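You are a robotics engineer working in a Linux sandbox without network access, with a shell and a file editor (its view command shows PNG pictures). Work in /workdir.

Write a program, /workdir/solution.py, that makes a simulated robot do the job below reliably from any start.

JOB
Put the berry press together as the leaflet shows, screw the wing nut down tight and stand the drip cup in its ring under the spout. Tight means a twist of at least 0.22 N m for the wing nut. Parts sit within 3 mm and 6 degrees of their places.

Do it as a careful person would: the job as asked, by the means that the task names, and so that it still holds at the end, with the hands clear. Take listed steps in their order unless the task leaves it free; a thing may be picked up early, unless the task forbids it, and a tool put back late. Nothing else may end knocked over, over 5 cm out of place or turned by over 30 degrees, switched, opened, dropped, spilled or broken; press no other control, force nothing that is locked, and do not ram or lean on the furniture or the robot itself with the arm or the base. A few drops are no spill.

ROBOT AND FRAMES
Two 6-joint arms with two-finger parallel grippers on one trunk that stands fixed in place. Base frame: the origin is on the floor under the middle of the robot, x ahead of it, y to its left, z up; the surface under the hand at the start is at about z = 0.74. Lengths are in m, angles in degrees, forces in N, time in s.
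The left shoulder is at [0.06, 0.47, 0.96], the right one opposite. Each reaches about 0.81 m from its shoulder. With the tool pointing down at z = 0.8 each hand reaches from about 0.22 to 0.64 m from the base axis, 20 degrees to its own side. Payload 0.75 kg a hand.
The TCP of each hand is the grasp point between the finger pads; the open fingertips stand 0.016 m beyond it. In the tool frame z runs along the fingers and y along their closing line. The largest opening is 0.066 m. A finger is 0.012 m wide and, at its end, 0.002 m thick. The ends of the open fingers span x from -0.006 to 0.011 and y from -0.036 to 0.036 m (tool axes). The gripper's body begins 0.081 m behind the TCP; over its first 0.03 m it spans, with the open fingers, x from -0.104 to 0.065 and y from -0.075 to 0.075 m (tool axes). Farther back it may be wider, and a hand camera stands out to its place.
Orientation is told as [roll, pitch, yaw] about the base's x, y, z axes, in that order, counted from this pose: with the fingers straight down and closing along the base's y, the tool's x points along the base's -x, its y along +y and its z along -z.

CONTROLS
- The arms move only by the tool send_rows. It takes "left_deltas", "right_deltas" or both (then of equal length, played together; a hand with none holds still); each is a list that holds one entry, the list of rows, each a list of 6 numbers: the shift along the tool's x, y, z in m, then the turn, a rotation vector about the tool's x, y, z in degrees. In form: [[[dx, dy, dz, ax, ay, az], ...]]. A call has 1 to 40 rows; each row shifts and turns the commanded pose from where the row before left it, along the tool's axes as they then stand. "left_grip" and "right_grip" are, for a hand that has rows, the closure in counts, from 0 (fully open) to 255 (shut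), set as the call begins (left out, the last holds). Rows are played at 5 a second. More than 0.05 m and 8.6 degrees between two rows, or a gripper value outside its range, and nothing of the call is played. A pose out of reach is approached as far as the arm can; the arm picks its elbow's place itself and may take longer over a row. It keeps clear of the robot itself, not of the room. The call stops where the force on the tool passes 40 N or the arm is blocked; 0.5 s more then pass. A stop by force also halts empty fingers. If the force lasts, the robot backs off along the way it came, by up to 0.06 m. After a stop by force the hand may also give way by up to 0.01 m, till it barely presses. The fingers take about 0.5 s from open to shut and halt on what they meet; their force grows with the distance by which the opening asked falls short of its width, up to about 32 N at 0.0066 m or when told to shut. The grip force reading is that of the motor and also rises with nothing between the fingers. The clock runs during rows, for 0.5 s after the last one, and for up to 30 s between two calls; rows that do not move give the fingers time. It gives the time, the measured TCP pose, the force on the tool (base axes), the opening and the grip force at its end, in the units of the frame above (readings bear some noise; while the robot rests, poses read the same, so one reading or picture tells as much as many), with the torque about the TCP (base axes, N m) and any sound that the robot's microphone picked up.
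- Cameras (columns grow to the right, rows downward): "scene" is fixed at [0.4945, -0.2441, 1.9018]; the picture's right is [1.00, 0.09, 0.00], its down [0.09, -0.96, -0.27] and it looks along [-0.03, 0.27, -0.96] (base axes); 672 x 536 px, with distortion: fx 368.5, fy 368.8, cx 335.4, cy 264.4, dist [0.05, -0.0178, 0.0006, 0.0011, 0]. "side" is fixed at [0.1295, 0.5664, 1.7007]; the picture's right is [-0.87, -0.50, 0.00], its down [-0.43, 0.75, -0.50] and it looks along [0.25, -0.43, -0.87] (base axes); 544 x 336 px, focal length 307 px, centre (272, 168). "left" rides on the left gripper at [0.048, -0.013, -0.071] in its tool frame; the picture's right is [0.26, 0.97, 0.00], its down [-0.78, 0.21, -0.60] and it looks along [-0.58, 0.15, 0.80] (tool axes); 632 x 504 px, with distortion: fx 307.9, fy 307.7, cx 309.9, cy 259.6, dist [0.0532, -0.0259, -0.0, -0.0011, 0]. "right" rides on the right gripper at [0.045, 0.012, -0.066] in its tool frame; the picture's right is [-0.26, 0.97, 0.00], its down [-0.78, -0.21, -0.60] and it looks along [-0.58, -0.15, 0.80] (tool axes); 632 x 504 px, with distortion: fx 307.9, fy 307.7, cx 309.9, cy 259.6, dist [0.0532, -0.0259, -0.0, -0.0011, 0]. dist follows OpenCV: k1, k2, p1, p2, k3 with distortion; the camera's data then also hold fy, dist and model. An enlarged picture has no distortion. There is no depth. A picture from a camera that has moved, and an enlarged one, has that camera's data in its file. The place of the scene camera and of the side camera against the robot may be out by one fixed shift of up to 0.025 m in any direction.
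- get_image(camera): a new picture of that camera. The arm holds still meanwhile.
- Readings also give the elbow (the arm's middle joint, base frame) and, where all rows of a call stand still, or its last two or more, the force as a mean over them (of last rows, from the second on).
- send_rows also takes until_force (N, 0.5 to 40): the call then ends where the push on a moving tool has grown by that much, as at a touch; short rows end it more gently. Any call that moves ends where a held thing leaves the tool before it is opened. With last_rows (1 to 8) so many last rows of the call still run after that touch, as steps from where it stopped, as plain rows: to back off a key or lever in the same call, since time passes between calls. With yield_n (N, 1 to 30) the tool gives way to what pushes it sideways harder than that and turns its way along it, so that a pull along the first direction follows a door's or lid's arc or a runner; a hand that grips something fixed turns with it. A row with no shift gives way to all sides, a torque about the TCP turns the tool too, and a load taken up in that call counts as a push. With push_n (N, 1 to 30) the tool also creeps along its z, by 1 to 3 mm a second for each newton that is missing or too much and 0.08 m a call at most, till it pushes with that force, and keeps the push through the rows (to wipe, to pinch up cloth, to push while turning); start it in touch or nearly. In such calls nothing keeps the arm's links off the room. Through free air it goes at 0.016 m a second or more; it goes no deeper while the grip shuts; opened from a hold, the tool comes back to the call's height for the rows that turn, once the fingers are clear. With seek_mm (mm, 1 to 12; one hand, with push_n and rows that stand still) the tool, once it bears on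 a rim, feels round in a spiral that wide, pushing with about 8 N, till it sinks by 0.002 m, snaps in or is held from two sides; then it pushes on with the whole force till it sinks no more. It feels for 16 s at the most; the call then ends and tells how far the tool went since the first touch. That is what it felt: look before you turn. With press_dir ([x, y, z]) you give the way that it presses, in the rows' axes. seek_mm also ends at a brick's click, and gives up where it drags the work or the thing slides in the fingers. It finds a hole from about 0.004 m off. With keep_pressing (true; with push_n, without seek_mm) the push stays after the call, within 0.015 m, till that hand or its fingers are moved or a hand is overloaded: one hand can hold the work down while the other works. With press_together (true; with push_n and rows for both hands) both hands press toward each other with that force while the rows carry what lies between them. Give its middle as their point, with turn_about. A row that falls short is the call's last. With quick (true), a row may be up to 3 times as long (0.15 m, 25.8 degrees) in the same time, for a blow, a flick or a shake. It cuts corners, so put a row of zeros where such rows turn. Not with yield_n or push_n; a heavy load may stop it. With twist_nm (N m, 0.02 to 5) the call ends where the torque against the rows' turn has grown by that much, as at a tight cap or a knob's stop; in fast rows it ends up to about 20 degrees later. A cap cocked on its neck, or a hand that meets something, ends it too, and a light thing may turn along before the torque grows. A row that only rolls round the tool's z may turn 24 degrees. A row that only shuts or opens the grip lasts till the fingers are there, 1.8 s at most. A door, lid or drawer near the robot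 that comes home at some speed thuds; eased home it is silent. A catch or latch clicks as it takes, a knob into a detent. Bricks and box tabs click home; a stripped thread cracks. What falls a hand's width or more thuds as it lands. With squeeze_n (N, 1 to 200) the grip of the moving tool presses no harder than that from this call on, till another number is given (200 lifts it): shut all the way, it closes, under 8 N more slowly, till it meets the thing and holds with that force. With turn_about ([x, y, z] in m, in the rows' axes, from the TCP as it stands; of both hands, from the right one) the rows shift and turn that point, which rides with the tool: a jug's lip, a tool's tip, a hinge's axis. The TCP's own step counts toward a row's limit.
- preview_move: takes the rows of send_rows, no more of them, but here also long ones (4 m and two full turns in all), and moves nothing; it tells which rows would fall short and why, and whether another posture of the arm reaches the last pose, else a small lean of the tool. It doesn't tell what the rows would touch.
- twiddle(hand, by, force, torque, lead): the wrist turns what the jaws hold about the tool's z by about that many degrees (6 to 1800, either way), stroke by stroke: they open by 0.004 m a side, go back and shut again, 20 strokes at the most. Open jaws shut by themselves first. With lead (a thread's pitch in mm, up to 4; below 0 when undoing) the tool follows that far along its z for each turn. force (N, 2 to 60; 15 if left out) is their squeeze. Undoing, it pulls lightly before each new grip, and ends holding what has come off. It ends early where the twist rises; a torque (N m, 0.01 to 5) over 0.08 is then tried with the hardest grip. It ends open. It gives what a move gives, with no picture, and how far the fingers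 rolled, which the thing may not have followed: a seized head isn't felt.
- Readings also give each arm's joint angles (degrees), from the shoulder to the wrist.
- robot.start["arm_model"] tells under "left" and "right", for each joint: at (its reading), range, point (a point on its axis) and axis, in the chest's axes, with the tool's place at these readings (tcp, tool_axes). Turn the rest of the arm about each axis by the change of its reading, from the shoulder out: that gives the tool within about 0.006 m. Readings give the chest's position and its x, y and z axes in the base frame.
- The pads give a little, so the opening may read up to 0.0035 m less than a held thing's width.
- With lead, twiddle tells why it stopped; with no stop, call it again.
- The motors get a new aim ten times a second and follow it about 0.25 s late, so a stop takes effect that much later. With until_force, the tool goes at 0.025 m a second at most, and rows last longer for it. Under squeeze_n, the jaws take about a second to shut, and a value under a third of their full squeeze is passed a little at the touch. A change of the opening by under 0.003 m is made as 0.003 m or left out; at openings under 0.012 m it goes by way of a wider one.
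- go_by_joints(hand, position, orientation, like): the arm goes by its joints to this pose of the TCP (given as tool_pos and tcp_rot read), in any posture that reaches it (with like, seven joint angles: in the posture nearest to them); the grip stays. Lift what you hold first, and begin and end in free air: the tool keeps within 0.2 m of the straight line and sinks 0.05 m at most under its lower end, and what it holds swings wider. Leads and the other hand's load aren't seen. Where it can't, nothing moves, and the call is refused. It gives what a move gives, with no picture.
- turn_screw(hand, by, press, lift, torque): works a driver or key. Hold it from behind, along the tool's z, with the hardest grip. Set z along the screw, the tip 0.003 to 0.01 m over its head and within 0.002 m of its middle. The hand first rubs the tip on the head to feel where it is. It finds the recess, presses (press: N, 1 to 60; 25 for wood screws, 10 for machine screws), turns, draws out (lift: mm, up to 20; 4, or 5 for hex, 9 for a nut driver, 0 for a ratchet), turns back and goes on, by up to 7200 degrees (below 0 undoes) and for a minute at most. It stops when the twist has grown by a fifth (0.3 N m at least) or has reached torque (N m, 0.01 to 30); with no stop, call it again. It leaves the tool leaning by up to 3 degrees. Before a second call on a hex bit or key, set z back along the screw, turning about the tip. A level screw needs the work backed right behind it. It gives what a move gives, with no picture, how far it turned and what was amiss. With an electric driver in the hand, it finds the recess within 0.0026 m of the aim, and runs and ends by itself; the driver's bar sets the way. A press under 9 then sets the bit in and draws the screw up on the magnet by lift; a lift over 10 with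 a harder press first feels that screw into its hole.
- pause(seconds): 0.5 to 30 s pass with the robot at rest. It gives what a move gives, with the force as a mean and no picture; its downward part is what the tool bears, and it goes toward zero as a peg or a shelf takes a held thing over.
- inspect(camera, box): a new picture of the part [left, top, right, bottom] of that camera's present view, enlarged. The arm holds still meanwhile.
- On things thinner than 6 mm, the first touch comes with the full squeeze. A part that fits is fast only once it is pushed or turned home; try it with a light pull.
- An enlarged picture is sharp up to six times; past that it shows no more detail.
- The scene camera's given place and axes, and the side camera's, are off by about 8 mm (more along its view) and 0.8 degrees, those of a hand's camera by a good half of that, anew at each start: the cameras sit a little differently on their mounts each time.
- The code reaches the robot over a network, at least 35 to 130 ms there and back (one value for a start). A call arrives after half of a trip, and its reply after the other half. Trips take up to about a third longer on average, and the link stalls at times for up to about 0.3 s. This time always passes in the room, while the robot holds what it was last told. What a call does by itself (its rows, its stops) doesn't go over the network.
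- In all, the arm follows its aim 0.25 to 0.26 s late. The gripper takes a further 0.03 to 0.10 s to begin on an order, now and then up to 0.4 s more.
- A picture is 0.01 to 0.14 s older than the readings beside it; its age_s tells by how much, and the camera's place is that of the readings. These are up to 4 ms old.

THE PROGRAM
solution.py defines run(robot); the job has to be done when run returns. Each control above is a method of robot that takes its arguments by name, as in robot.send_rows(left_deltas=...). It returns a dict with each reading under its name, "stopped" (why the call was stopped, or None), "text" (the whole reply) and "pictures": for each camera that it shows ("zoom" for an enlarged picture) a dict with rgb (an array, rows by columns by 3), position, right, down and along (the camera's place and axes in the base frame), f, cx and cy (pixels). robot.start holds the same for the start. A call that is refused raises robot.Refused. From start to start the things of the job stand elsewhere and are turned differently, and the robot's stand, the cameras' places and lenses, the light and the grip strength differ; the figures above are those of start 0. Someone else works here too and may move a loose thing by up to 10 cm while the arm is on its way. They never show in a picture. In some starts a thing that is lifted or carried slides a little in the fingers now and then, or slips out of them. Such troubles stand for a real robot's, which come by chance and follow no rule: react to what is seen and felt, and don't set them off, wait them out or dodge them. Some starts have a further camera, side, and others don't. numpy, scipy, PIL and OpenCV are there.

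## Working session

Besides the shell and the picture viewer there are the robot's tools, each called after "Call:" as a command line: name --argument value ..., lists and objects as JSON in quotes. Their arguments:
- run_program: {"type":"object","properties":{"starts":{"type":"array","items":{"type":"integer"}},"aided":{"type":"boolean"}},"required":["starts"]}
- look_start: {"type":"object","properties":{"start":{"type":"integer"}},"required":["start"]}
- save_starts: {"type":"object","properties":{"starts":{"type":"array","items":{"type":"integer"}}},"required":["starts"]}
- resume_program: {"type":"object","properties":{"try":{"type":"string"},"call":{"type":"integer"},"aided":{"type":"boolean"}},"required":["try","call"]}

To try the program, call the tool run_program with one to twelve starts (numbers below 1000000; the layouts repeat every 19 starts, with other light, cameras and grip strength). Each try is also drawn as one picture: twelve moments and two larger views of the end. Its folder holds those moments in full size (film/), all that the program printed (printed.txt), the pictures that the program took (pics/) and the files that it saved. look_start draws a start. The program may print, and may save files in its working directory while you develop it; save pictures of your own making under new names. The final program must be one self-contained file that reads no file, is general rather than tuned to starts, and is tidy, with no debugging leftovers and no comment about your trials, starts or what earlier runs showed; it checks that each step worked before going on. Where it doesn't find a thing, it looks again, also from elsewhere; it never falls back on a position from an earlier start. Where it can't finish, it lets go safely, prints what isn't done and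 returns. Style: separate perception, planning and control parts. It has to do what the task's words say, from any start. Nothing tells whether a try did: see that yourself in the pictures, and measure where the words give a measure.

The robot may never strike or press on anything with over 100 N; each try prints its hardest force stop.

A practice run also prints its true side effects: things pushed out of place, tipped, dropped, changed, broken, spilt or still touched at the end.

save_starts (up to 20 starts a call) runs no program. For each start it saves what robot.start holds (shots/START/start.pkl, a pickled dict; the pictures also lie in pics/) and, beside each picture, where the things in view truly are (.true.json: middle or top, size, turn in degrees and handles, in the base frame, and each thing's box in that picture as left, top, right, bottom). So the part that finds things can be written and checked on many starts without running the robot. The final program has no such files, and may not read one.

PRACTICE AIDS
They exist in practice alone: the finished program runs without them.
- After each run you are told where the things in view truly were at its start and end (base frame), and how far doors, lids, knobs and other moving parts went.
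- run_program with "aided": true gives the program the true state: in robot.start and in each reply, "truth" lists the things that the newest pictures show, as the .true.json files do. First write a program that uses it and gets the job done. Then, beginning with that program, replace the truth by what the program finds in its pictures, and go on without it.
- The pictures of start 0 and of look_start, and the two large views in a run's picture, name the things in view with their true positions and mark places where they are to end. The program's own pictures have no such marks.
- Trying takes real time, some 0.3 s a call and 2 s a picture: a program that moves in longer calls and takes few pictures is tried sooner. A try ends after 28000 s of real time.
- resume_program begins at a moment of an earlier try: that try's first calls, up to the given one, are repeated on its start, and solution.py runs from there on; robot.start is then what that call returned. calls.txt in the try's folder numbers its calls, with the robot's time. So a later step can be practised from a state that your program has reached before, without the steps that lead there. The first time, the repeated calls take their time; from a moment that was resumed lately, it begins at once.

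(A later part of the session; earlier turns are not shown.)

```bash
cd /workdir; cat src/42_planner.py
```

```text
# ======================================================================================
# Planning: grasps, reach and clearance
# ======================================================================================

TRUNK = Item(Shape({None: [box((-300, 175), (-620, 620), (500, 838))]}), np.eye(4))
APPROACH = 40 * MM
GAPS = np.array([11, 7.5, 4.5]) * MM
NEVER = np.inf
RELAY_COST = 1.5
HOOK_DEPTH = 5 * MM


def posture_cost(kin, tools):
    """How awkward it is for an arm to take these poses; NEVER where it cannot."""
    q = kin.solve(tools)
    fold, roll, pitch = (q[..., 2] - kin.bend) / DEG, np.abs(q[..., 3]) / DEG, q[..., 4] / DEG
    able = (kin.margin(q) > 3.5 * DEG) & (fold > 18) & (fold < 138) & (roll < 125) & (pitch > 14)
    cost = (np.maximum(50 - fold, 0) / 28) ** 2 + (np.maximum(35 - pitch, 0) / 25) ** 2 + 0.3 * (roll / 90) ** 2
    return np.where(able, cost, NEVER)


def backed(tool, distance):
    return shifted(tool, -distance * tool[:3, 2])


def clearance(points, radii, items, floor=TABLE_Z, enough=40 * MM):
    """The least gap between the balls and the items or the table, for each row of balls."""
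    gaps = np.minimum(points[..., 2] - radii - floor, enough)
    radii = np.broadcast_to(radii, gaps.shape)
    for item in items:
        near = np.linalg.norm(points - item.middle, axis=-1) < item.shape.radius + radii + enough
        if near.any():
            gaps[near] = np.minimum(gaps[near], item.distance(points[near]) - radii[near])
    return gaps.min(-1)


def hand_at(tools, opening):
    """The hand's balls at each of the poses."""
    middles, radii = hand_balls(round(min(opening, FULL_OPENING) / MM))
    return np.array([apply(T, middles) for T in tools]), radii


def arm_at(kin, tools, opening):
    """The balls of the hand and the forearm at each of the poses."""
    points, radii = hand_at(tools, opening)
    forearms = [np.linspace(*kin.chain(q)[1][2:4], 7)[1:-1] for q in kin.solve(np.array(tools))]
    return np.concatenate([points, forearms], axis=1), np.r_[radii, np.full(5, FOREARM_RADIUS)]


def crowding(kin, tools, opening, items):
    """Cost of the arm's nearness to things at the poses. It may come close to what is under the fingertips."""
    points, radii = arm_at(kin, tools, opening)
    points = np.array([points, points + 4.5 * MM * Z]).reshape(2, -1, 3)
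    touch, gap = clearance(points, np.tile(radii, len(tools)), items, enough=10 * MM)
    if touch < 0.4 * MM or gap < 1.2 * MM:
        return NEVER
    return (max(5 * MM - gap, 0) / (3 * MM)) ** 2 + (10 * MM - gap) / (16 * MM)


class Grasps:
    """Ways to hold a part: poses of the tool in the part's frame, widths and costs."""

    def __init__(self, rows):
        self.tools, self.widths, self.costs = map(np.array, zip(*rows))


@functools.lru_cache(maxsize=None)
def grasps_of(kind):
    """Each pinch of a kind of part, with the tool tilted about the line along which it closes."""
    rows, body = [], Item(kind.shape, np.eye(4))
    tilts = np.arange(-135, 136, 7.5) if kind is STAVE else np.arange(-60, 61, 5)
    for (point, closing, width, cost), tilt in itertools.product(kind.pinches, tilts * DEG):
        across = turn(Z * (closing or 0) * DEG) @ X
        ahead = turn(across * tilt) @ -Z
        R, pad = np.c_[np.cross(across, ahead), across, ahead], np.array(point) * MM
        pad[2] = max(pad[2], (1.6 + 7 * math.cos(tilt) + 5 * abs(math.sin(tilt))) * MM)
        if kind is STAVE and closing and abs(tilt) > 25 * DEG:
            pad[0] = -3 * MM * np.sign(ahead[0])
        tool = frame(pad - R @ PAD, R)
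        if clearance(*hand_at([tool], (width + 3) * MM), [body], -NEVER)[0] > 0:
            out_of_sight = apply(inverse(tool), body.middle)[0] < -40 * MM
            rows.append((tool, width * MM, cost + 1.5 * out_of_sight))
    return Grasps(rows)


@functools.lru_cache(maxsize=None)
def touches():
    """Poses of the tool in which the lowest corner of its shut fingertips, or of an open one, is at the origin."""
    rows = []
    for bearing, tilt, roll in itertools.product(range(0, 360, 12), range(22, 56, 4), range(0, 360, 30)):
        R = turn(Z * bearing * DEG) @ turn(Y * tilt * DEG) @ turn(Z * roll * DEG) @ TOOL_DOWN
        corner = FINGERTIP - np.sign(R[2].round(3)) * [4.8 * MM, 1.7 * MM, 0]
        rows += [(frame(-R @ (corner + side * FULL_OPENING / 2 * Y), R), abs(side) * FULL_OPENING, 0.0)
                 for side in (-1, 0, 1) if side * R[2, 1] < 0.01]
    return Grasps(rows)


class Hold:
    """One way for an arm to take a part at a site or leave it there, where the part has the given pose.

    A skewed tool is turned about the vertical, so that its closing fingers swivel the part.
    Checking adds the fingers' opening, the direction in which the hand has room, and the steps of a lift or drag.
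    """

    def __init__(self, hand, site, pose, grasp, width, skew):
        self.hand, self.site, self.pose, self.grasp, self.width, self.skew = hand, site, pose, grasp, width, skew
        self.opening, self.room, self.lift, self.cost = None, None, None, NEVER

    def tool(self, pose):
        return turned_about(pose @ self.grasp, apply(pose @ self.grasp, PAD), Z * self.skew)


class Holds:
    """All holds that are within reach at some sites, each of which offers some poses of the part.

    Reach, also along the displacements in way, is reckoned at once. check(hold) adds the cost of crowding on demand.
    """

    def __init__(self, kinematics, grasps, sites, poses, way, check, skews=(0.0,)):
        self.grasps, self.sites, self.poses = grasps, sites, np.concatenate(poses)
        self.check, self.checked = check, {}
        up = np.einsum("kj,gji->kgi", self.poses[:, 2, :3], grasps.tools[:, :3, :3])
        heights = self.poses[:, 2] @ grasps.tools[:, :, 3].T - TABLE_Z
        k, g = np.nonzero((up[..., 2] < -math.cos(73 * DEG)) & ((up @ BULGES.T).min(-1) + heights > 17 * MM))
        leaning = (np.arccos(np.minimum(-up[k, g, 2], 1)) / (50 * DEG)) ** 2 * np.where(up[k, g, 0] < 0, 1.2, 0.7)
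        columns = []
        for hand, skew in itertools.product(kinematics, skews):
            tools = self.poses[k] @ grasps.tools[g]
            pads = tools[:, :3] @ np.r_[PAD, 1]
            tools[:, :3, :3] = turn(Z * skew) @ tools[:, :3, :3]
            tools[:, :3, 3] = pads - tools[:, :3, :3] @ PAD
            costs = np.zeros(len(k))
            for step in (np.eye(4), *way):
                able = costs < NEVER
                costs[able] = np.maximum(costs[able], posture_cost(kinematics[hand], step @ tools[able]))
            costs += leaning + grasps.costs[g] / 2 + abs(skew) / (25 * DEG)
            columns.append(np.c_[costs, k, 2 * g + HANDS.index(hand), np.full(len(k), skew)][costs < NEVER])
        self.cost, pose, grip, self.skew = np.concatenate(columns).T.copy()
        self.pose, self.grip = pose.astype(int), grip.astype(int)
        self.site = np.repeat(np.arange(len(sites)), [len(offer) for offer in poses])[self.pose]

    def confirm(self, n):
        """An entry as a hold, with its full cost."""
        if n not in self.checked:
            g, hand = divmod(self.grip[n], 2)
            hold = Hold(HANDS[hand], self.sites[self.site[n]], self.poses[self.pose[n]], self.grasps.tools[g],
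                        self.grasps.widths[g], self.skew[n])
            self.cost[n] += self.check(hold)
            hold.cost, self.checked[n] = self.cost[n], hold
        return self.checked[n]

    def prefer(self, tool):
        """Makes the holds dearer the more their tool is turned from the given pose, if there is one."""
        if tool is not None:
            turned = self.poses[self.pose, :3, :3] @ self.grasps.tools[self.grip // 2, :3, :3]
            self.cost += 0.5 * np.minimum(np.linalg.norm(turned - tool[:3, :3], axis=(1, 2)), 1)

    def as_takes(self):
        return self, self.site, self.grip

    def as_puts(self):
        return self, self.grip, self.site


def cheapest_chain(layers, bound=NEVER):
    """A cheap chain of one hold from each layer, with its cost, or None if there is none below the bound.

    A layer has holds, and for each the numbers that link it to the layers before and after.
    """
    if not all(len(holds.cost) for holds, _, _ in layers):
        return None, NEVER
    nodes, best = 1 + max(links.max() for _, *both in layers for links in both), (None, NEVER)
    for tries in itertools.count():
        totals, onward = [], np.zeros(nodes)
        for holds, before, after in reversed(layers):
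            totals.insert(0, holds.cost + onward[after])
            onward = np.full(nodes, NEVER)
            np.minimum.at(onward, before, totals[0])
        if onward.min() >= min(bound, best[1] - 0.2 - 0.01 * tries):
            return best
        node, entries = onward.argmin(), []
        for (holds, before, after), total in zip(layers, totals):
            entries.append((holds, np.where(before == node, total, NEVER).argmin()))
            node = after[entries[-1][1]]
        if all(holds.confirm(n).cost < NEVER for holds, n in entries[:1] + entries[:0:-1]):
            chain = [holds.confirm(n) for holds, n in entries]
            if sum(hold.cost for hold in chain) < min(bound, best[1]):
                best = chain, sum(hold.cost for hold in chain)


class Planner:
    """Plans chains of holds: take, put on a free spot, take again, and so on, and put in place."""

    def __init__(self, world, kinematics):
        self.world, self.kinematics = world, kinematics

    def stretched(self):
        """A planner that goes closer to the joints' limits."""
        return Planner(self.world, {hand: kin.with_limits(-1.6 * DEG, 1.6 * DEG) for hand, kin in self.kinematics.items()})

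    def obstacles(self, without=()):
        return self.world.items(without) + [TRUNK]

    def find_room(self, hold, tool, items, gaps):
        """Chooses how far the fingers open and which way the hand comes and goes; returns the cost."""
        kin, back, best = self.kinematics[hold.hand], -tool[:3, 2], NEVER
        directions = [(0, back)] + [(0.3, unit(back + Z)), (0.5, Z)] * bool(back[2] < 0.95)
        for k, gap in enumerate(gaps + 14 * MM * abs(math.sin(hold.skew))):
            opening = min(hold.width + 2 * gap, FULL_OPENING)
            there = crowding(kin, [tool], opening, items) if 0.35 * k < best else NEVER
            for extra, direction in directions:
                tools = [shifted(tool, APPROACH * share * direction) for share in (0, 0.3, 0.65, 1.2)]
                postures = posture_cost(kin, np.array(tools))
                extra += 0.35 * k + postures.max() - min(postures.min(), 100)
                if extra + there < best:
                    cost = extra + max(there, crowding(kin, tools[1:], opening, items))
                    if cost < best:
                        best, hold.opening, hold.room = cost, opening, direction
        return best

    def find_lift(self, hold, tool, pose, items):
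        """Chooses the steps by which the part is lifted clear; returns the cost."""
        kin, points = self.kinematics[hold.hand], apply(pose, hold.site.kind.points)
        touching = min(clearance(points, 0.0, items), 1 * MM) - 1 * MM
        outward = unit((points.mean(0) - self.world.press[:3, 3]) * [1, 1, 0])
        inward = unit((kin.shoulder - points.mean(0)) * [1, 1, 0])
        firsts = (12 * MM * Z, -25 * MM * tool[:3, 2], 30 * MM * outward + 6 * MM * Z, 20 * MM * inward + 8 * MM * Z)
        for k, first in enumerate(firsts):
            hold.lift = [first, first + 25 * MM * Z, first + 55 * MM * Z]
            tools = [shifted(tool, step) for step in hold.lift]
            if (posture_cost(kin, np.array(tools)).max() < NEVER
                    and clearance(points + np.array([first / 2] + hold.lift)[:, None], 0.0, items).min() > touching
                    and crowding(kin, tools, hold.width, items) < NEVER):
                return 0.4 * k
        return NEVER

    def takes(self, parts, hands=HANDS):
        """The holds that pick up one of the parts where it is."""
        kind, levels = parts[0].kind, {part: self.world.misfit(part.kind, part.T) * Z for part in parts}

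        def check(hold):
            pose, others = shifted(hold.pose, -levels[hold.site]), self.obstacles([hold.site])
            tool = hold.tool(pose)
            swivelled = tool @ inverse(hold.grasp)
            if hold.skew and (kind is STAVE and pose[2, 2] > 0.5 and hold.width > 20 * MM
                              or clearance(apply(swivelled, kind.points) + 3 * MM * Z, 0.0, others) < 1 * MM):
                return NEVER
            cost = self.find_room(hold, tool, others + [Item(kind.shape, pose)], GAPS)
            return cost + self.find_lift(hold, tool, swivelled, others) if cost < NEVER else NEVER

        skews = np.array([0, 13, -13, 26, -26, 39, -39] if kind in (STAVE, HOOP) else [0]) * DEG
        return Holds({hand: self.kinematics[hand] for hand in hands}, grasps_of(kind), parts,
                     [part.T @ kind.turns for part in parts], [], check, skews)

    def take_cost(self, part):
        return cheapest_chain([self.takes([part]).as_takes()])[1]

    def puts(self, goals, items, hands=HANDS, grasps=None):
        """The holds that set a part down at one of the goals, which differ only in their seats."""
        kind, way = goals[0].kind, goals[0].way()

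        def check(hold):
            kin, tool = self.kinematics[hold.hand], hold.tool(hold.pose)
            if np.abs(np.diff(kin.solve(np.array(way) @ tool), axis=0)).max() > 60 * DEG:
                return NEVER
            cost = self.find_room(hold, tool, items + [Item(kind.shape, hold.pose)], GAPS[1:])
            return max(cost, crowding(kin, np.array(way) @ tool, hold.width, items)) if cost < NEVER else NEVER

        return Holds({hand: self.kinematics[hand] for hand in hands}, grasps or grasps_of(kind), goals,
                     [goal.seat @ goal.turns for goal in goals], way, check)

    def hardest_first(self, goals):
        """Sorts the goals of one step so that those come first which their neighbours would hinder most."""
        def hardship(goal):
            neighbours = [Item(other.kind.shape, other.seat) for other in goals if other is not goal]
            alone, among = (cheapest_chain([self.puts([goal], self.obstacles() + extra).as_puts()])[1]
                            for extra in ([], neighbours))
            return min(among, 6) + min(alone, 9)

        if len(goals) > 1:
            goals = sorted(goals, key=hardship, reverse=True)
            del goals[0].approach[0]
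        return goals

    def plan(self, goal, parts, hands=HANDS, near=None, away=()):
        """The cheapest chain of holds that brings one of the parts to the goal, or None.

        First holds that are turned like the tool's pose near are preferred. If points are given
        in away, the part first goes to a free spot far from them.
        """
        items = self.obstacles(parts if len(parts) == 1 else ())
        takes, puts = self.takes(parts, hands), self.puts([goal], items)
        takes.prefer(near)
        best, cost = (None, NEVER) if len(away) else cheapest_chain([takes.as_takes(), puts.as_puts()])
        if cost < 4 or None in (cheapest_chain([takes.as_takes()])[0], cheapest_chain([puts.as_puts()])[0]):
            return best
        spots = self.free_spots(goal.kind, items, any(part.T[2, 2] < 0.9 for part in parts), away)
        spots = self.puts(spots, items) if spots else None
        for relays in (1, 2) if spots else ():
            layers = [takes.as_takes()] + [spots.as_puts(), spots.as_takes()] * relays + [puts.as_puts()]
            chain, total = cheapest_chain(layers, cost - relays * (RELAY_COST + 0.5))
            if chain:
                best, cost = chain, total + relays * RELAY_COST
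        return best

    def plan_held(self, arm, goal, direct=True):
        """The hold with which an arm can leave the part as it has it: at the goal, or else on a free spot."""
        items, grasp = self.obstacles([arm.held]), Grasps([(arm.grasp, arm.pinch, 0)])
        chain = cheapest_chain([self.puts([goal], items, [arm.name], grasp).as_puts()])[0] if direct else None
        if chain is None:
            spots = self.free_spots(goal.kind, items, True)
            origin = [free_spot(goal.kind, arm.held.T)]
            down = self.puts(spots or origin, items, [arm.name], grasp).as_puts()
            onward = [self.puts(spots or origin, items).as_takes(), self.puts([goal], items).as_puts()]
            chain = (cheapest_chain([down] + onward)[0] or cheapest_chain([down])[0]
                     or cheapest_chain([self.puts(origin, items, [arm.name], grasp).as_puts()])[0])
        return chain[0] if chain else None

    def drag_ends(self, part):
        """Shifts along which a part can slide to where it is easier to take, with their costs, cheapest first."""
        start, others, ends = part.T, self.obstacles([part]), []
        points = apply(start, part.kind.points)
        points[:, 2] = np.maximum(points[:, 2], points[:, 2].min() + 4.5 * MM)
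        least = min(clearance(points, 0.0, others), 4 * MM) - 1 * MM
        for direction in circle(1, 0, 16):
            for length in np.arange(20, 141, 20) * MM:
                passed = points + direction * (length - np.array([[[0]], [[10 * MM]]]))
                if clearance(passed, 0.0, others).min() < least or not self.world.on_table(
                        (part.middle + direction * (length + 20 * MM))[None])[0]:
                    break
                if round(length / MM) in (40, 80, 120):
                    part.T = shifted(start, direction * length)
                    ends.append((self.take_cost(part) + length / (80 * MM), direction * length))
                    part.T = start
        return sorted((end for end in ends if end[0] < NEVER), key=lambda end: end[0])

    def drag(self, parts, hands=HANDS, near=None):
        """A chain of one hold with which a fingertip hooks one of the parts and drags it into reach, or None."""
        reacher = self.stretched()
        for part in parts:
            others, hooks = self.obstacles([part]), apply(part.T, part.kind.hooks)
            ends = self.drag_ends(part) if len(hooks) and self.take_cost(part) > 3 else []

            def check(hold):
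                kin, tool = reacher.kinematics[hold.hand], hold.tool(hold.pose)
                cost = reacher.find_room(hold, shifted(tool, 3 * MM * Z), others + [part], np.zeros(1))
                for end_cost, shift in ends if cost < NEVER else ():
                    hold.lift, tools = [shift], [shifted(tool, shift * share) for share in (0, 0.25, 0.5, 0.75, 1)]
                    if (angle_between(shift, (hold.pose[:3, 3] - part.middle) * [1, 1, 0]) < 75 * DEG
                            and posture_cost(kin, frame(-HOOK_DEPTH * Z) @ np.array(tools)).max() < NEVER):
                        extra = crowding(kin, tools + [shifted(tools[-1], APPROACH * Z)], hold.width, others)
                        if extra < NEVER:
                            return max(cost, extra) + end_cost - ends[0][0]
                return NEVER

            if ends:
                holds = Holds({hand: reacher.kinematics[hand] for hand in hands}, touches(), [part],
                              [np.array([frame(point) for point in hooks])], [frame(-HOOK_DEPTH * Z)], check)
                holds.prefer(near)
                chain = cheapest_chain([holds.as_takes()])[0]
                if chain:
                    return chain
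        return None

    def shadowed(self, goals):
        """The loose parts that no hand could take once the goals for the kinds before theirs are met."""
        world, found = copy.copy(self.world), []
        world.parts = [part for part in self.world.parts if part.placed]
        for kind, group in itertools.groupby(goals, lambda goal: goal.kind):
            found += [part for part in self.world.loose(kind)
                      if kind is not STAVE and Planner(world, self.kinematics).take_cost(part) > 6]
            world.parts += [Item(kind.shape, goal.seat, kind) for goal in group]
        return found

    def in_the_way(self, parts, goal):
        """Loose parts near the given ones or their goal, nearest first."""
        points = np.array([part.middle for part in parts] + [goal.seat[:3, 3]])
        gaps = {other: other.distance(points).min() for other in self.world.parts if not other.placed and other not in parts}
        return sorted((other for other in gaps if gaps[other] < 0.14), key=gaps.get), points

    def free_spots(self, kind, items, lying, away=()):
        """Goals for setting a part down for a while: upright, and for a stave also lying if asked."""
        postures = [upright((0, 0, 0), yaw * DEG) for yaw in (np.arange(0, 180, 22.5) if kind.fold else [0])]
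        spots = [shifted(T, place) for place in self.free_places(kind.radius, items, away) for T in postures]
        if lying and kind is STAVE:
            on_face = frame((-kind.height / 2, 0, 7 * MM), turn(Y * 90 * DEG))
            on_edge = frame((0, kind.height / 2, 16 * MM), turn(X * 90 * DEG))
            spots += [upright(place, yaw * DEG) @ T for place in self.free_places(42 * MM, items, away)
                      for yaw in range(0, 360, 30) for T in (on_face, on_edge)]
        return [free_spot(kind, seat) for seat in spots]

    def free_places(self, radius, items, away):
        """Level places with room round them, well spread over the known part of the table."""
        grid = self.world.level_places(radius + 6 * MM)
        reaches = np.array([np.linalg.norm((grid - kin.shoulder)[:, :2], axis=1) for kin in self.kinematics.values()])
        grid = grid[(reaches.min(0) > 0.22) & (reaches.min(0) < 0.64)]
        for point in away:
            grid = grid[np.linalg.norm(grid[:, :2] - point[:2], axis=1) > 0.16]
        column = np.vstack([circle(radius, z) for z in np.arange(30, 110, 19) * MM] + [30 * MM * Z])
        loose = [item for item in items if item.kind]
        room = np.minimum(clearance(grid[:, None] + column, 0.0, items, 0, 28 * MM),
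                          clearance(grid[:, None] + 5 * MM * Z, radius, loose, -NEVER, 28 * MM))
        far = np.max([np.linalg.norm(grid - kin.shoulder, axis=1) for kin in self.kinematics.values()], axis=0)
        places = []
        for k in np.argsort(0.1 * far - room):
            if room[k] > 14 * MM and all(np.linalg.norm(grid[k] - other) > 0.035 + 0.2 * max(far[k] - 0.72, 0)
                                         for other in places):
                places.append(grid[k])
        return places

    def crank(self, foot):
        """The most upright way for a hand to crank the nut."""
        choices = []
        for (hand, kin), tilt, azimuth, roll in itertools.product(self.kinematics.items(), range(0, 55, 5), (-15, 0, 15),
                                                                  (0, 180)):
            facing = math.atan2(*(foot - kin.shoulder)[1::-1]) + azimuth * DEG
            crank = Crank(hand, turn(Z * facing) @ turn(-Y * tilt * DEG) @ turn(Z * roll * DEG) @ TOOL_DOWN)
            tools = np.array([crank.tool(foot + Z * up * MM, angle * DEG) for up in (-14, 40) for angle in range(0, 360, 30)])
            cost = posture_cost(kin, tools).max() + ((tilt + 9 * (roll > 0)) / 40) ** 2 + abs(azimuth) / 100
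            choices.append((cost, crank))
        cost, crank = min(choices, key=lambda pair: pair[0])
        if cost == NEVER:
            raise Trouble("no hand can reach round the wing nut")
        return crank

    def stand_off(self, arm, take):
        """Joint angles for a pose well back from a take, with the part in view and a clear way to it."""
        tool, items, choices = take.tool(take.pose), self.obstacles(), []
        near, righting = shifted(tool, APPROACH * take.room), turn_vector(turn_between(tool[:3, 2], -Z))
        for share, back, up in itertools.product((0, 0.3, 0.55), (100, 75, 130, 50), (10, 40, 70)):
            T = shifted(backed(turned_about(tool, apply(tool, PAD), share * righting), back * MM), up * MM * Z)
            way, sight = between(near, T, 20 * MM), apply(inverse(T @ arm.camera), take.site.middle)
            if (posture_cost(self.kinematics[arm.name], np.array(way)).max() < NEVER and arm.straight([near] + way)
                    and angle_between(sight, Z) < 31 * DEG):
                gaps = clearance(*hand_at(way, take.opening), items, enough=25 * MM)
                cost = share + abs(back + up - 115) / 100 + (25 - gaps[-1] / MM) / 10 + max(5 - gaps.min() / MM, 0) / 2
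                choices.append((cost, T))
        return arm.kin.solve(min(choices, key=lambda pair: pair[0], default=(0, near))[1])

    def line_gap(self, arm, T, opening):
        """The least gap that a hand keeps on the straight way to a pose, past its first millimetres."""
        way = between(arm.aimed_pose, T, 10 * MM)
        if not arm.straight([arm.aimed_pose] + way):
            return -NEVER
        return clearance(*hand_at(way, opening), self.obstacles([arm.held]), enough=20 * MM).min()

    def way_out(self, arm):
        """A pose a little way off, to which a hand can withdraw from among things; None if there is no need or way."""
        T = arm.aimed_pose
        if self.line_gap(arm, T, arm.opening) >= 20 * MM:
            return None
        ends = [shifted(T, 45 * MM * unit(Z * up - T[:3, 2] * (1 - up))) for up in (0, 0.5, 1)]
        gaps = [self.line_gap(arm, end, arm.opening) for end in ends]
        return ends[np.argmax(gaps)] if max(gaps) > -NEVER else None

    def route(self, arm, target):
        """Joint vectors that take an arm to the target's, high over the table and clear of everything.

        A held part is given room to swivel in the fingers.
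        """
        start, items = arm.aimed_q, self.obstacles([arm.held])
        middles, radii = hand_balls(round(arm.opening / MM))
        if arm.held is not None:
            carried = apply(inverse(arm.grasp), arm.held.kind.points[::2])
            droop = 2 * MM + 0.25 * np.linalg.norm(carried - PAD, axis=1)
            middles, radii = np.vstack([middles, carried]), np.r_[radii, droop]
        radii = np.r_[radii, np.full(3, 45 * MM)]

        def slack(path):
            count = np.ceil(np.abs(np.diff(path, axis=0)).max(1) / (3 * DEG)).astype(int) + 1
            chains = [arm.kin.chain(q) for a, b, n in zip(path, path[1:], count) for q in np.linspace(a, b, n)]
            points = np.array([np.vstack([apply(T, middles), np.linspace(joints[2], joints[3], 4)[1:]])
                               for T, joints, _ in chains])
            gaps = clearance(points, radii, items, TABLE_Z + 75 * MM, 30 * MM)
            way = np.r_[0, np.cumsum(np.linalg.norm(np.diff(points[:, 0], axis=0), axis=1))]
            needed = np.minimum(gaps[0] + 0.2 * way, gaps[-1] + 0.2 * (way[-1] - way)) - 2 * MM
            return (gaps - np.minimum(needed, 25 * MM)).min()

        lifts = np.array([(0, up, fold, 0, 0, 0) for up, fold in ((0, 0), (-9, 0), (-20, 10), (-22, 0), (-42, 22))]) * DEG
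        paths = [np.array([start, start + a, target + b, target]) for a in lifts for b in lifts]
        paths = sorted((path for path in paths if arm.kin.margin(path[1:3]).min() > 0 and path[1:3, 2].max() < 152 * DEG
                        and arm.kin.outreach(path[1:3]).min() > 0.09),
                       key=lambda path: np.abs(np.diff(path[:, :3], axis=0)).max(1).sum())
        rated = []
        for path in paths:
            rated.append((slack(path), path))
            if rated[-1][0] >= 0:
                break
        worst, path = max(rated, key=lambda pair: pair[0], default=(-NEVER, None))
        if worst < -12 * MM:
            raise Trouble(f"there is no clear way for the {arm.name} arm")
        return path[1:]

    def vantages(self, arm, point, distance, margin):
        """Poses of the tool, with their costs, from which its camera looks at a point."""
        cameras = []
        for slope, azimuth, roll in itertools.product((12, 28, 44), range(0, 360, 30), range(0, 360, 30)):
            R = turn(Z * azimuth * DEG) @ turn(Y * slope * DEG) @ turn(Z * roll * DEG) @ TOOL_DOWN
            cameras.append(frame(point - distance * R[:, 2], R @ turn(-X * 14 * DEG)))
        tools = np.array(cameras) @ inverse(arm.camera)
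        costs = posture_cost(arm.kin, tools)
        for k in np.flatnonzero(costs < NEVER):
            if clearance(*hand_at(tools[k:k + 1], arm.opening), self.obstacles(), TABLE_Z + 50 * MM, margin)[0] < margin:
                costs[k] = NEVER
        return tools[costs < NEVER], costs[costs < NEVER]

    def new_vantage(self, arm, point, distance, visited):
        """Joint angles for a look at a point, as unlike the visited ones as can be."""
        tools, costs = self.vantages(arm, point, distance, 50 * MM)
        if not len(tools):
            raise Trouble(f"the {arm.name} hand cannot get a view")
        joints = arm.kin.solve(tools)
        novelty = [np.linalg.norm(np.minimum(np.abs(joints - q), 60 * DEG), axis=1) for q in visited]
        return joints[np.argmin(costs - (1.5 * np.min(novelty, axis=0) if visited else -np.abs(joints[:, 5])))]
```

```bash
cd /workdir; cat src/50_arm.py src/38_eyes.py src/40_goals.py
```

```text
# ======================================================================================
# Control: moving one arm
# ======================================================================================

class Arm:
    """Moves one arm along paths of true joint angles.

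    The joints are soft and stick, so each motor is aimed a little ahead of its joint:
    by half its dead band toward where it is going, and by a learnt sag.
    """

    HALF_BAND = np.array([0.08, 0.75, 0.40, 0.25, 0.18, 0.22]) * DEG

    def __init__(self, robot, name):
        self.robot, self.name = robot, name
        self.kin = Kinematics(robot.start["arm_model"][name], robot.start["chest position"])
        self.calibration, self.limits = None, (self.kin.low + 1.7 * DEG, self.kin.high - 1.7 * DEG)
        self._note(robot.start)
        self.command, self.aim = self.read_pose, self.kin.solve(self.read_pose)
        self.camera = self.given_camera = inverse(self.read_pose) @ camera_frame(robot.start["pictures"][name])
        self.sag, self.side, self.adrift = np.zeros(6), np.zeros(6), False
        self.held, self.grasp, self.pinch = None, None, 0.0

    def _note(self, reply):
        self.read_pose = tool_frame(reply[self.name + "_tool_pos"], reply[self.name + "_tcp_rot"])
        self.opening, self.force = reply[self.name + "_width"], np.array(reply[self.name + "_contact_force"])
        self.joint_readings = list(reply[self.name + "_joint angles"])

    def picture(self):
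        """A picture of the hand's camera. Its data also tell where the arm has come to rest."""
        picture = self.robot.get_image(camera=self.name)["pictures"][self.name]
        check_creep(self, picture)  #D
        self.read_pose = camera_frame(picture) @ inverse(self.given_camera)
        return picture

    @property
    def offsets(self):
        return np.zeros(6) if self.calibration is None else self.calibration.offsets[self.name]

    @property
    def q(self):
        fine = self.kin.solve(self.read_pose)
        return (self.kin.joints(self.joint_readings) if np.isnan(fine).any() else fine) + self.offsets

    @property
    def pose(self):
        return self.kin.forward(self.q)

    @property
    def aimed_q(self):
        return self.aim + self.offsets

    @property
    def aimed_pose(self):
        return self.kin.forward(self.aimed_q)

    @property
    def held_pose(self):
        return self.pose @ inverse(self.grasp)

    def _send(self, commands, rest, **options):
        rows = []
        for T in commands:
            step, self.command = inverse(self.command) @ T, T
            rows.append([*step[:3, 3].tolist(), *(turn_vector(step[:3, :3]) / DEG).tolist()])
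        rows += [[0.0] * 6] * rest
        for first in range(0, len(rows), 40):
            try:
                reply = self.robot.send_rows(**{self.name + "_deltas": [rows[first:first + 40]]}, **options)
            except self.robot.Refused as refusal:
                self._resync()
                raise Trouble(f"the {self.name} arm refused a move: {refusal}") from refusal
            self._note(reply)
            if reply["stopped"] or "out of reach" in reply["text"]:
                log("STOP", reply["text"][:400])  #D
                self._resync()
                raise Trouble(f"the {self.name} arm stopped: {reply['stopped'] or 'out of reach'}")

    def _resync(self):
        """Takes up the command from where the arm is, after it has not done what was sent."""
        self.command, self.aim = self.read_pose, self.q - self.offsets
        self.sag, self.side, self.adrift = np.zeros(6), np.zeros(6), True

    def anchor(self):
        """Makes the command exactly known again after a stop, by an absolute move on the spot in free air."""
        if self.adrift:
            angles = Rotation.from_matrix(self.command[:3, :3] @ TOOL_DOWN).as_euler("xyz", degrees=True)
            before = self.read_pose  #D
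            with contextlib.suppress(self.robot.Refused):
                self._note(self.robot.go_by_joints(hand=self.name, position=self.command[:3, 3].tolist(),
                                                   orientation=angles.tolist(), like=self.joint_readings))
                self.adrift = False
            log("anchor", rs(step_between(before, self.read_pose)), rs(step_between(self.command, self.read_pose)))  #D

    def follow(self, path, stride=30 * MM, free=True, rest=3):
        """Goes through a list of joint vectors, at most a stride for each row.

        In free air, unless folded up, the arm learns its sag from where it ends, and on a long way also shortly before.
        """
        path = np.asarray(path) - self.offsets
        if np.isnan(path).any():
            raise Trouble(f"the {self.name} arm cannot reach")
        rows = self._paced(self.aim, path, stride)
        if free and len(rows) * stride > 0.2:
            self._play(rows[:-3], free, rest)
            rows = self._paced(self.aim, rows[-3:], stride)
        self._play(rows, free, rest)

    def _play(self, rows, free, rest):
        commands, anchor = [], self.q - self.offsets if free else self.aim
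        for q in rows:
            going = np.abs(q - anchor) > 0.12 * DEG
            self.side, anchor = np.where(going, np.sign(q - anchor), self.side), np.where(going, q, anchor)
            commands.append(self.kin.forward(np.clip(q + self.sag + self.side * self.HALF_BAND, *self.limits)))
        self.aim = rows[-1]
        self._send(self._within_limits(commands), rest)
        if free:
            miss = self.aimed_q - self.q
            if np.linalg.norm(self.miss(self.aimed_pose, PAD)) > 14 * MM: log("  miss", self.name, r1(self.miss(self.aimed_pose, PAD)), r1(miss, 1 / DEG), r1(self.sag, 1 / DEG), r1(self.q, 1 / DEG, 0))  #D
            if np.linalg.norm(self.miss(self.aimed_pose, PAD)) > 55 * MM:
                self._resync()
                raise Trouble(f"the {self.name} arm did not get there")
            if self.kin.outreach(self.aim) > 0.18:
                self.sag = np.clip(self.sag + 0.7 * miss, -3.5 * DEG, 3.5 * DEG)

    def _paced(self, start, path, stride):
        """Joint vectors, one for each row, that start and end gently."""
        fine = [start]
        for q in path:
            count = int(np.abs(q - fine[-1]).max() / (3 * DEG)) + 1
            fine += list(np.linspace(fine[-1], q, count + 1)[1:])
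        fine = np.array(fine)
        places = np.array([self.kin.forward(q)[:3, 3] for q in fine])
        lengths = np.maximum(np.linalg.norm(np.diff(places, axis=0), axis=1),
                             np.abs(np.diff(fine, axis=0)).max(1) * 0.2) + 1e-9
        marks = np.r_[0, np.cumsum(lengths)]
        speeds = np.ones(math.ceil(marks[-1] / stride) + (marks[-1] > stride))
        speeds[[0, -1]] = 0.5
        wanted = np.cumsum(speeds) / speeds.sum() * marks[-1]
        return np.stack([np.interp(wanted, marks, joint) for joint in fine.T], 1)

    def _within_limits(self, commands):
        """Splits the steps that are longer than a row may be."""
        result = []
        for T in commands:
            last = result[-1] if result else self.command
            step = step_between(last, T)
            count = int(max(np.linalg.norm(step[:3]) / (48 * MM), np.linalg.norm(step[3:]) / (8.4 * DEG))) + 1
            result += [moved(last, step * (k + 1) / count) for k in range(count)]
        return result

    def straight(self, poses):
        """Whether the joints can follow a dense row of poses."""
        path = self.kin.solve(np.array(poses))
        return np.all(np.abs(np.diff(path, axis=0)) < 30 * DEG) and self.kin.margin(path[1:]).min() > -2 * DEG

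    def through(self, poses, stride=12 * MM, free=True, rest=3):
        """Goes on straight lines through the poses."""
        fine = [self.aimed_pose]
        for T in poses:
            fine += between(fine[-1], T, 8 * MM)
        if not self.straight(fine):
            raise Trouble(f"the {self.name} arm cannot reach")
        self.follow(self.kin.solve(np.array(fine[1:])), stride, free, rest)

    def miss(self, T, point):
        """How far a point that rides with the tool is from where it would be at pose T."""
        return apply(self.pose, point) - apply(T, point)

    def friction(self):
        """Feels in free air what the joints add to the force reading: its mean, and its swing with the way of moving."""
        start, forces = self.aimed_pose, []
        outward = unit((start[:3, 3] - self.kin.shoulder) * [1, 1, 0])
        for distance in (-12, 3, 9, -5, -11):
            self.through([shifted(start, distance * MM * outward)], free=False)
            forces.append(self.force)
        log("friction", r1(forces, 1))  #D
        return np.mean(forces[1:], axis=0), (np.sum(forces[3:], axis=0) - np.sum(forces[1:3], axis=0)) / 4

    def is_caught(self):
        """Whether something holds the hand well off its aim."""
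        return np.linalg.norm(self.miss(self.aimed_pose, PAD)) > 8 * MM and np.linalg.norm(self.force) > 15

    def has_part(self):
        return self.held is not None and self.opening > max(self.pinch - 5 * MM, 0.5 * MM)

    def holding_at(self, seat, height=0.0):
        """The tool's pose that holds the part at a height over a seat."""
        return shifted(seat, height * Z) @ self.grasp

    def height_over(self, seat):
        return self.held_pose[2, 3] - seat[2, 3]

    def lower(self, seat, bottom, stride=4 * MM):
        """Lowers the held part step by step toward a height over a seat, till something bears it.

        Returns the height that it has reached.
        """
        aimed, unloaded = (self.aimed_pose @ inverse(self.grasp) - seat)[2, 3], self.force[2]
        for height in np.linspace(aimed, bottom, max(1, math.ceil((aimed - bottom) / stride)) + 1)[1:]:
            self.through([self.holding_at(seat, height)], stride / 2, free=False)
            lag, load = self.height_over(seat) - height, self.force[2] - unloaded
            log("   lower", r1([height, lag]), round(load, 1))  #D
            if lag > 6 * MM or (lag > 2.5 * MM and load > 6):
                break
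        return self.height_over(seat)

    def set_opening(self, opening):
        counts = int(np.clip(round(255 * (1 - opening / FULL_OPENING)), 0, 255))
        self._send([], 3, **{self.name + "_grip": counts})

    def close(self, width, force=200):
        """Shuts the fingers on a part, the last millimetres gently."""
        self.set_opening(width + 4 * MM)
        self._send([], 7, squeeze_n=force, **{self.name + "_grip": 255})
class Eyes:
    """Takes pictures and keeps the world up to date."""

    def __init__(self, robot):
        self.robot, self.world = robot, None
        self.tints = {hand: white_point(robot.start["pictures"][hand]["rgb"]) for hand in HANDS}
        self.scene_used, self.blind = None, {}

    def overhead(self):
        """A sharp view of the whole table, joined from enlarged pictures of the scene camera."""
        wide = self.robot.get_image(camera="scene")["pictures"]["scene"]
        whole = View(wide, 1)
        pixels = whole.project(np.array(list(itertools.product((0.18, 0.84), (-0.8, 0.8), (TABLE_Z, TABLE_Z + 0.08)))))
        full = np.array([whole.width, whole.height])
        size = full // 3.5
        low, high = np.clip(pixels.min(0), 0, full - size), np.clip(pixels.max(0), size, full)
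        counts = np.ceil((high - low - 8) / (size - 8)).astype(int)
        corners = itertools.product(*(np.linspace(low[k], high[k] - size[k], counts[k]) for k in range(2)))
        tiles = [self.robot.inspect(camera="scene", box=[int(value) for value in (*corner, *(corner + size))])
                 ["pictures"]["zoom"] for corner in np.floor(list(corners))]
        picture = overhead_picture(wide, tiles)
        return View(picture, white_point(picture["rgb"][250:750, 400:1700]))

    def survey(self, wanted=None):
        """Finds the press and the fixtures at first, and every time the parts that are not yet in place.

        If no part of a wanted kind is plain to see, one of an odd colour or a doubtful one will do.
        """
        view = self.overhead()
        if self.world is None:
            pictures = [picture for name, picture in self.robot.start["pictures"].items() if name != "scene"]
            calibration = find_press(view, [View(picture, white_point(picture["rgb"])) for picture in pictures])
            if calibration is None:
                raise Trouble("the press is not to be seen")
            self.world = World(calibration)
        if not self.world.fixtures:
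            find_fixtures(view, self.world)
        view.T = self.world.calibration.scene
        self.world.parts = [part for part in self.world.parts if part.placed]
        if self.scene_used is not None:
            self.follow_press(view)
        detect_all(view, self.world)
        for look, least in ((view, 0.5), (view.lenient(), 0.58), (view, 0.42)):
            if wanted is not None and not self.world.loose(wanted):
                detect(look, self.world, wanted, lying=True, least=least)
        if self.scene_used is None:
            self.world.note_extent()
            self.world.note_extent(bare_table(view, self.world))
        self.scene_used = view.T
        log("survey", [(part.kind.name[:6], round(float(part.merit), 2)) for part in self.world.parts if not part.placed and part.merit < 0.7], len(self.world.parts))  #D
        snap("survey", view, [(item.shape, item.T) for item in self.world.fixtures + self.world.parts])  #D

    def search(self, arm, kind):
        """Looks for a kind of part with a hand's camera."""
        view = self.hand_view(arm)
        view.usable = ~self.blind[arm.name]
        for look in (view, view.lenient()):
            if not self.world.loose(kind):
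                detect(look, self.world, kind, lying=True, least=0.6)
        snap("search", view, [(item.shape, item.T) for item in self.world.loose(kind)])  #D

    def follow_press(self, view):
        """Finds the press again in an overhead view, as it may have been pushed."""
        T, others = self.world.press, self.world.sights([self.world.press_item])
        poses = [T @ upright((0, 0, 0), yaw * DEG) for yaw in range(-15, 16, 3)]
        cov = spread((10 * MM, 10 * MM, 0.1 * MM), (0.02 * DEG, 0.02 * DEG, 5 * DEG))
        for _, start in slide_search(view, PRESS, poses, 45 * MM, resolution=400)[:1]:
            fit = refine(view, PRESS, T, cov, others, start, reach=10)
            step = step_between(T, fit.T)
            log("follow", round(fit.quality, 2), rs(step))  #D
            if fit.quality > 0.55 and (np.linalg.norm(step[:3]) > 2 * MM or abs(step[5]) > 1 * DEG):
                self.world.move_press(fit.T)

    def settle_survey(self):
        """Moves what the survey found by what has since been learnt of the scene camera's place."""
        change = self.world.calibration.scene @ inverse(self.scene_used)
        for item in self.world.fixtures + self.world.parts:
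            shift = apply(change, item.T[:3, 3]) - item.T[:3, 3]
            item.T = moved(item.T, np.r_[shift[:2], 0, 0, 0, heading(change)])
        self.world.extent = apply(change, np.insert(self.world.extent, 2, TABLE_Z, axis=1))[:, :2]

    def hand_view(self, arm):
        picture = arm.picture()
        return View(picture, exposed_white(picture["rgb"], self.tints[arm.name]), arm.pose @ arm.camera)

    def hiding(self, arm, without=()):
        """What may hide something from a hand's camera."""
        own = [(fingers(round(arm.opening / MM)), arm.pose)]
        if arm.held is not None and arm.held not in without:
            own.append((arm.held.shape, arm.held_pose))
        return own + self.world.sights([*without, arm.held])

    def learn_mount(self, arm, views):
        """Corrects the place of a hand's camera by the outline of the open fingers, which are dark in all views."""
        level = np.clip(np.max([view.rgb.mean(2) for view in views], axis=0), 0.33, 0.75) - 0.25
        self.blind[arm.name] = cv2.dilate(np.uint8(level < 0.2), np.ones((9, 9))) > 0
        view = copy.copy(views[0])
        view.rgb, view.T = np.dstack([level] * 3), arm.given_camera
        cov = spread_about(np.eye(4), view.eye, spread((5 * MM, 5 * MM, 8 * MM), 0.5 * DEG, view.T[:3, :3]))
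        shape, fit = fingers(round(arm.opening / MM)), Fit(np.eye(4), cov)
        for reach in (30, 30, 12):
            fit = refine(view, shape, np.eye(4), cov, start=fit.T, reach=reach)
        log("mount", arm.name, round(fit.quality, 2), rs(step_between(np.eye(4), fit.T)))  #D
        if fit.quality > 0.6:
            arm.camera = inverse(fit.T) @ arm.given_camera

    def see_press(self, arm, view, radius=0.0):
        """The press as it appears to this arm now."""
        T, others = self.world.press, self.hiding(arm, [self.world.press_item])
        cov, start = self.world.calibration.doubt(arm, T), T
        if radius:
            for _, start in slide_search(view, PRESS, [T], radius, others, resolution=400):
                start = refine(view, PRESS, T, cov, others, start, reach=25).T
        fit = refine(view, PRESS, T, cov, others, start)
        log("press", round(fit.quality, 2), round(fit.seen, 2), rs(step_between(T, fit.T)), r1(fit.sigma()[:3], d=2))  #D
        return fit

    def calibrate(self, arm, view):
        """Learns the arm's errors from a look at the press."""
        view.T = arm.pose @ arm.camera
        fit = self.see_press(arm, view, 45 * MM)
        snap("calibrate", view, [(PRESS, fit.T)], self.hiding(arm, [self.world.press_item]))  #D
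        if fit.quality > 0.5:
            self.world.calibration.learn(arm, fit, self.world.press)
        return fit.quality > 0.5

    def see_item(self, arm, view, item, hops=9):
        """The best fit of a thing on the table near where it is thought to be."""
        others, fits = self.hiding(arm, [item]), []
        shift, lean, radius = (1.5 * MM, 2 * DEG, 6 * MM) if item.fresh else (4 * MM, 6 * DEG, 26 * MM)
        for guess in [self.world.levelled(item.kind, item.T)] + ([] if item.fresh else self.other_leans(item)):
            slope = 0.4 * DEG + min(lean, 0.5 * angle_between(guess[:3, 2], Z))
            own = spread_about(guess, apply(guess, item.shape.middle), spread(shift, (slope, slope, 4 * DEG)))
            cov = self.world.calibration.doubt(arm, guess, own)
            for _, start in slide_search(view, item.shape, [guess], radius, others, resolution=600):
                fits.append(thorough_fit(view, item.shape, guess, cov, others, start, 6 * MM * view.scale(item.middle), hops))
        return max(fits, key=lambda fit: fit.merit, default=Fit(item.T, None))

    def other_leans(self, item):
        """Poses that the scene camera can hardly tell from the one it gave."""
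        up, eye = item.T[:3, 2], self.world.calibration.scene[:3, 3]
        lean = angle_between(up, Z)
        if item.kind is None or lean < 8 * DEG:
            return []
        leans = np.array([45, 60, 75, 90]) * DEG if lean > 30 * DEG else [0.0]
        return [self.world.rest(item.kind, turned_about(item.T, item.middle, unit(np.cross(Z, up)) * (other - lean)), eye)
                for other in leans]

    def see_part(self, arm, part, neighbours=False):
        """Measures a loose part from close by, and if asked the things round it."""
        view = self.hand_view(arm)
        keep("part", raw=view.raw, pic={k:x for k,x in DBG['pic'].items() if k!='rgb'}, VT=view.T, tint=self.tints[arm.name], opening=arm.opening, pose=arm.pose, T=part.T, kind=part.kind.name, truth=DBG["truth"]) if DBG.get("keep") else 0  #D
        fit = self.see_item(arm, view, part)
        log("see", part.kind.name, round(fit.quality, 2), round(fit.seen, 2), rs(step_between(part.T, fit.T)))  #D
        snap(f"see {fit.quality:.2f}", view, [(part.shape, fit.T)], self.hiding(arm, [part]))  #D
        if fit.merit < 0.42:
            self.world.letdowns.append(part)
            raise Trouble(f"the {part.kind.name} is not where it was")
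        part.T, part.fresh = fit.T, True
        for item in self.world.fixtures + self.world.parts if neighbours else ():
            if item is not part and not item.placed and item.distance(part.middle[None])[0] < 90 * MM:
                fit = self.see_item(arm, view, item, hops=1)
                if fit.quality > 0.6 and fit.seen > (0.5 if item.kind else 0.2):
                    item.T = fit.T

    def see_held(self, arm, view, slipped=False):
        """Measures how the part sits in the fingers; tells how well the picture bears that out."""
        part, T = arm.held, arm.held_pose
        others, fits = self.hiding(arm, [part]), []
        for shift, swing, handicap in ((1.5 * MM, 2 * DEG, 0.0), (5 * MM, 9 * DEG, 0.0 if slipped else 0.05)):
            own = spread((shift, 0.7 * MM, shift), (1.5 * DEG, swing, 1.5 * DEG), arm.pose[:3, :3])
            fits.append(thorough_fit(view, part.shape, T, spread_about(T, apply(arm.pose, PAD), own), others))
            fits[-1].merit -= handicap
        fit = max(fits, key=lambda fit: fit.merit)
        log("held", fits.index(fit), round(fit.quality, 2), round(fit.support, 2), rs(step_between(inverse(arm.grasp), inverse(arm.pose) @ fit.T)), r1(fit.sigma()[:3], d=2))  #D
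        if fit.quality > 0.45:
            arm.grasp = inverse(fit.T) @ arm.pose
        return fit.quality > 0.45

    def see_nut(self, arm, nut):
        """The wing nut on the spindle and the press, as they appear to this arm. The nut may have turned and sunk."""
        view = self.hand_view(arm)
        press, others = self.see_press(arm, view).T, self.hiding(arm, [nut])
        height = (inverse(self.world.press) @ nut.T)[2, 3]
        poses = [press @ upright((0, 0, height), yaw * DEG) for yaw in range(0, 180, 5)]
        cov, fits = spread((1.2 * MM, 1.2 * MM, 4 * MM), (1 * DEG, 1 * DEG, 5 * DEG)), []
        for _, start in slide_search(view, nut.shape, poses, 4 * MM, others, resolution=900)[:3]:
            fits.append(thorough_fit(view, nut.shape, frame(poses[0][:3, 3], start[:3, :3]), cov, others, start, hops=6))
        fit = max(fits, key=lambda fit: fit.merit, default=Fit(nut.T, cov))
        log("nut", round(fit.quality, 2), round(fit.seen, 2), rs(step_between(np.eye(4), inverse(press) @ fit.T)), round(heading(fit.T) / DEG, 1), r1(fit.sigma()[:3], d=2), true_of(NUT, nut.middle))  #D
        snap(f"nut {fit.quality:.2f}", view, [(PRESS, press), (nut.shape, fit.T)], self.hiding(arm, [nut, self.world.press_item]))  #D
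        keep("nut", raw=view.raw, pic={k:x for k,x in DBG['pic'].items() if k!='rgb'}, VT=view.T, tint=self.tints[arm.name], opening=arm.opening, pose=arm.pose, T=nut.T, press=press, truth=DBG["truth"]) if DBG.get("keep") else 0  #D
        if fit.merit < 0.4:
            raise Trouble("the wing nut is not to be seen on the spindle")
        nut.T = self.world.press @ inverse(press) @ fit.T
        return fit.T

    def sits(self, arm, part):
        """Whether a part that has been built in is seen in its place."""
        view = self.hand_view(arm)
        press = self.see_press(arm, view)
        seat = press.T @ inverse(self.world.press) @ part.T
        cov = spread(2 * MM, 4 * DEG) if part.kind is CUP else spread(0.8 * MM, 1 * DEG)
        fit = thorough_fit(view, part.shape, seat, cov, self.hiding(arm, [part]), hops=3)
        step = step_between(seat, fit.T)
        log("seated", round(fit.quality, 2), round(fit.support, 2), round(fit.seen, 2), rs(step))  #D
        check_truth(None, part, "seated")  #D
        snap(f"seated {fit.quality:.2f}", view, [(PRESS, press.T), (part.shape, fit.T)], self.hiding(arm, [part, self.world.press_item]))  #D
        return (fit.quality > 0.45 and np.linalg.norm(step[:2]) < 3.5 * MM and abs(step[2]) < 4 * MM
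                and np.linalg.norm(step[3:]) < 4 * DEG)
# ======================================================================================
# Planning: where the parts go
# ======================================================================================

class Goal:
    """A place for a part: its seat, and the height over the seat at which it first meets a rim.

    approach leads from free air to just over that rim, in mm along the seat's x and above the rim.
    Free spots, where a part is left only for a while, have no name.
    """

    def __init__(self, name, kind, seat, entry=0.0, approach=((0, 22), (0, 19), (0, 11))):
        self.name, self.kind, self.seat, self.entry = name, kind, seat, entry
        self.approach = [out * MM * seat[:3, 0] + (entry + up * MM) * Z for out, up in approach]
        self.in_press, self.part, self.doubtful = name is not None, None, False
        self.turns = WASHER.turns if kind is NUT and self.in_press else kind.turns

    def way(self):
        """The displacements from its seat that the part goes through."""
        return [frame(shift) for shift in (self.approach[0] + 8 * MM * Z, *self.approach, Z * self.entry / 2)]


class Crank:
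    """The circle on which the shut fingertips push a wing of the nut round, with the tool's axes kept as they are."""

    RADIUS, LEVEL = 36 * MM, 12 * MM

    def __init__(self, hand, axes):
        self.hand, self.axes = hand, axes

    def tip(self, foot, angle):
        """The fingertips' place at an angle round the nut, whose foot is at the given point."""
        return foot + [self.RADIUS * math.cos(angle), self.RADIUS * math.sin(angle), self.LEVEL]

    def tool(self, foot, angle):
        return frame(self.tip(foot, angle) - self.axes @ FINGERTIP, self.axes)


def free_spot(kind, seat):
    return Goal(None, kind, seat, approach=((0, 42), (0, 22), (0, 14)))


def leaflet_goals(press):
    """The steps of the leaflet, in order. The goals within one step may be met in any order."""
    def on_spindle(name, kind, height):
        return Goal(name, kind, press @ upright((0, 0, height)), SPINDLE_TOP - height)

    pockets = [press @ upright((0, 0, 0), k * math.pi / 4) @ upright((POCKET_RADIUS, 0, DISH_FLOOR)) for k in range(8)]
    hub = DISH_FLOOR + SIEVE.height
    stack = hub + PLATE.height + SPACER.height * np.arange(3)
    return [[on_spindle("sieve disc", SIEVE, DISH_FLOOR)],
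            [Goal(f"stave {k + 1}", STAVE, seat, POCKET_TOP - DISH_FLOOR, ((10, 22), (0, 19), (0, 11)))
             for k, seat in enumerate(pockets)],
            [Goal("hoop", HOOP, press @ upright((0, 0, DISH_FLOOR + SHOULDER)), STAVE.height - SHOULDER,
                  ((0, 69), (0, 19), (0, 11)))],
            [on_spindle("press plate", PLATE, hub)],
            [on_spindle("lower spacer block", SPACER, stack[0])],
            [on_spindle("upper spacer block", SPACER, stack[1])],
            [on_spindle("thrust washer", WASHER, stack[2])],
            [on_spindle("wing nut", NUT, THREAD_START)],
            [Goal("drip cup", CUP, press @ upright((RING_X, 0, RING_FLOOR)), 5 * MM, ((22, 25), (22, 7), (0, 7)))]]
```

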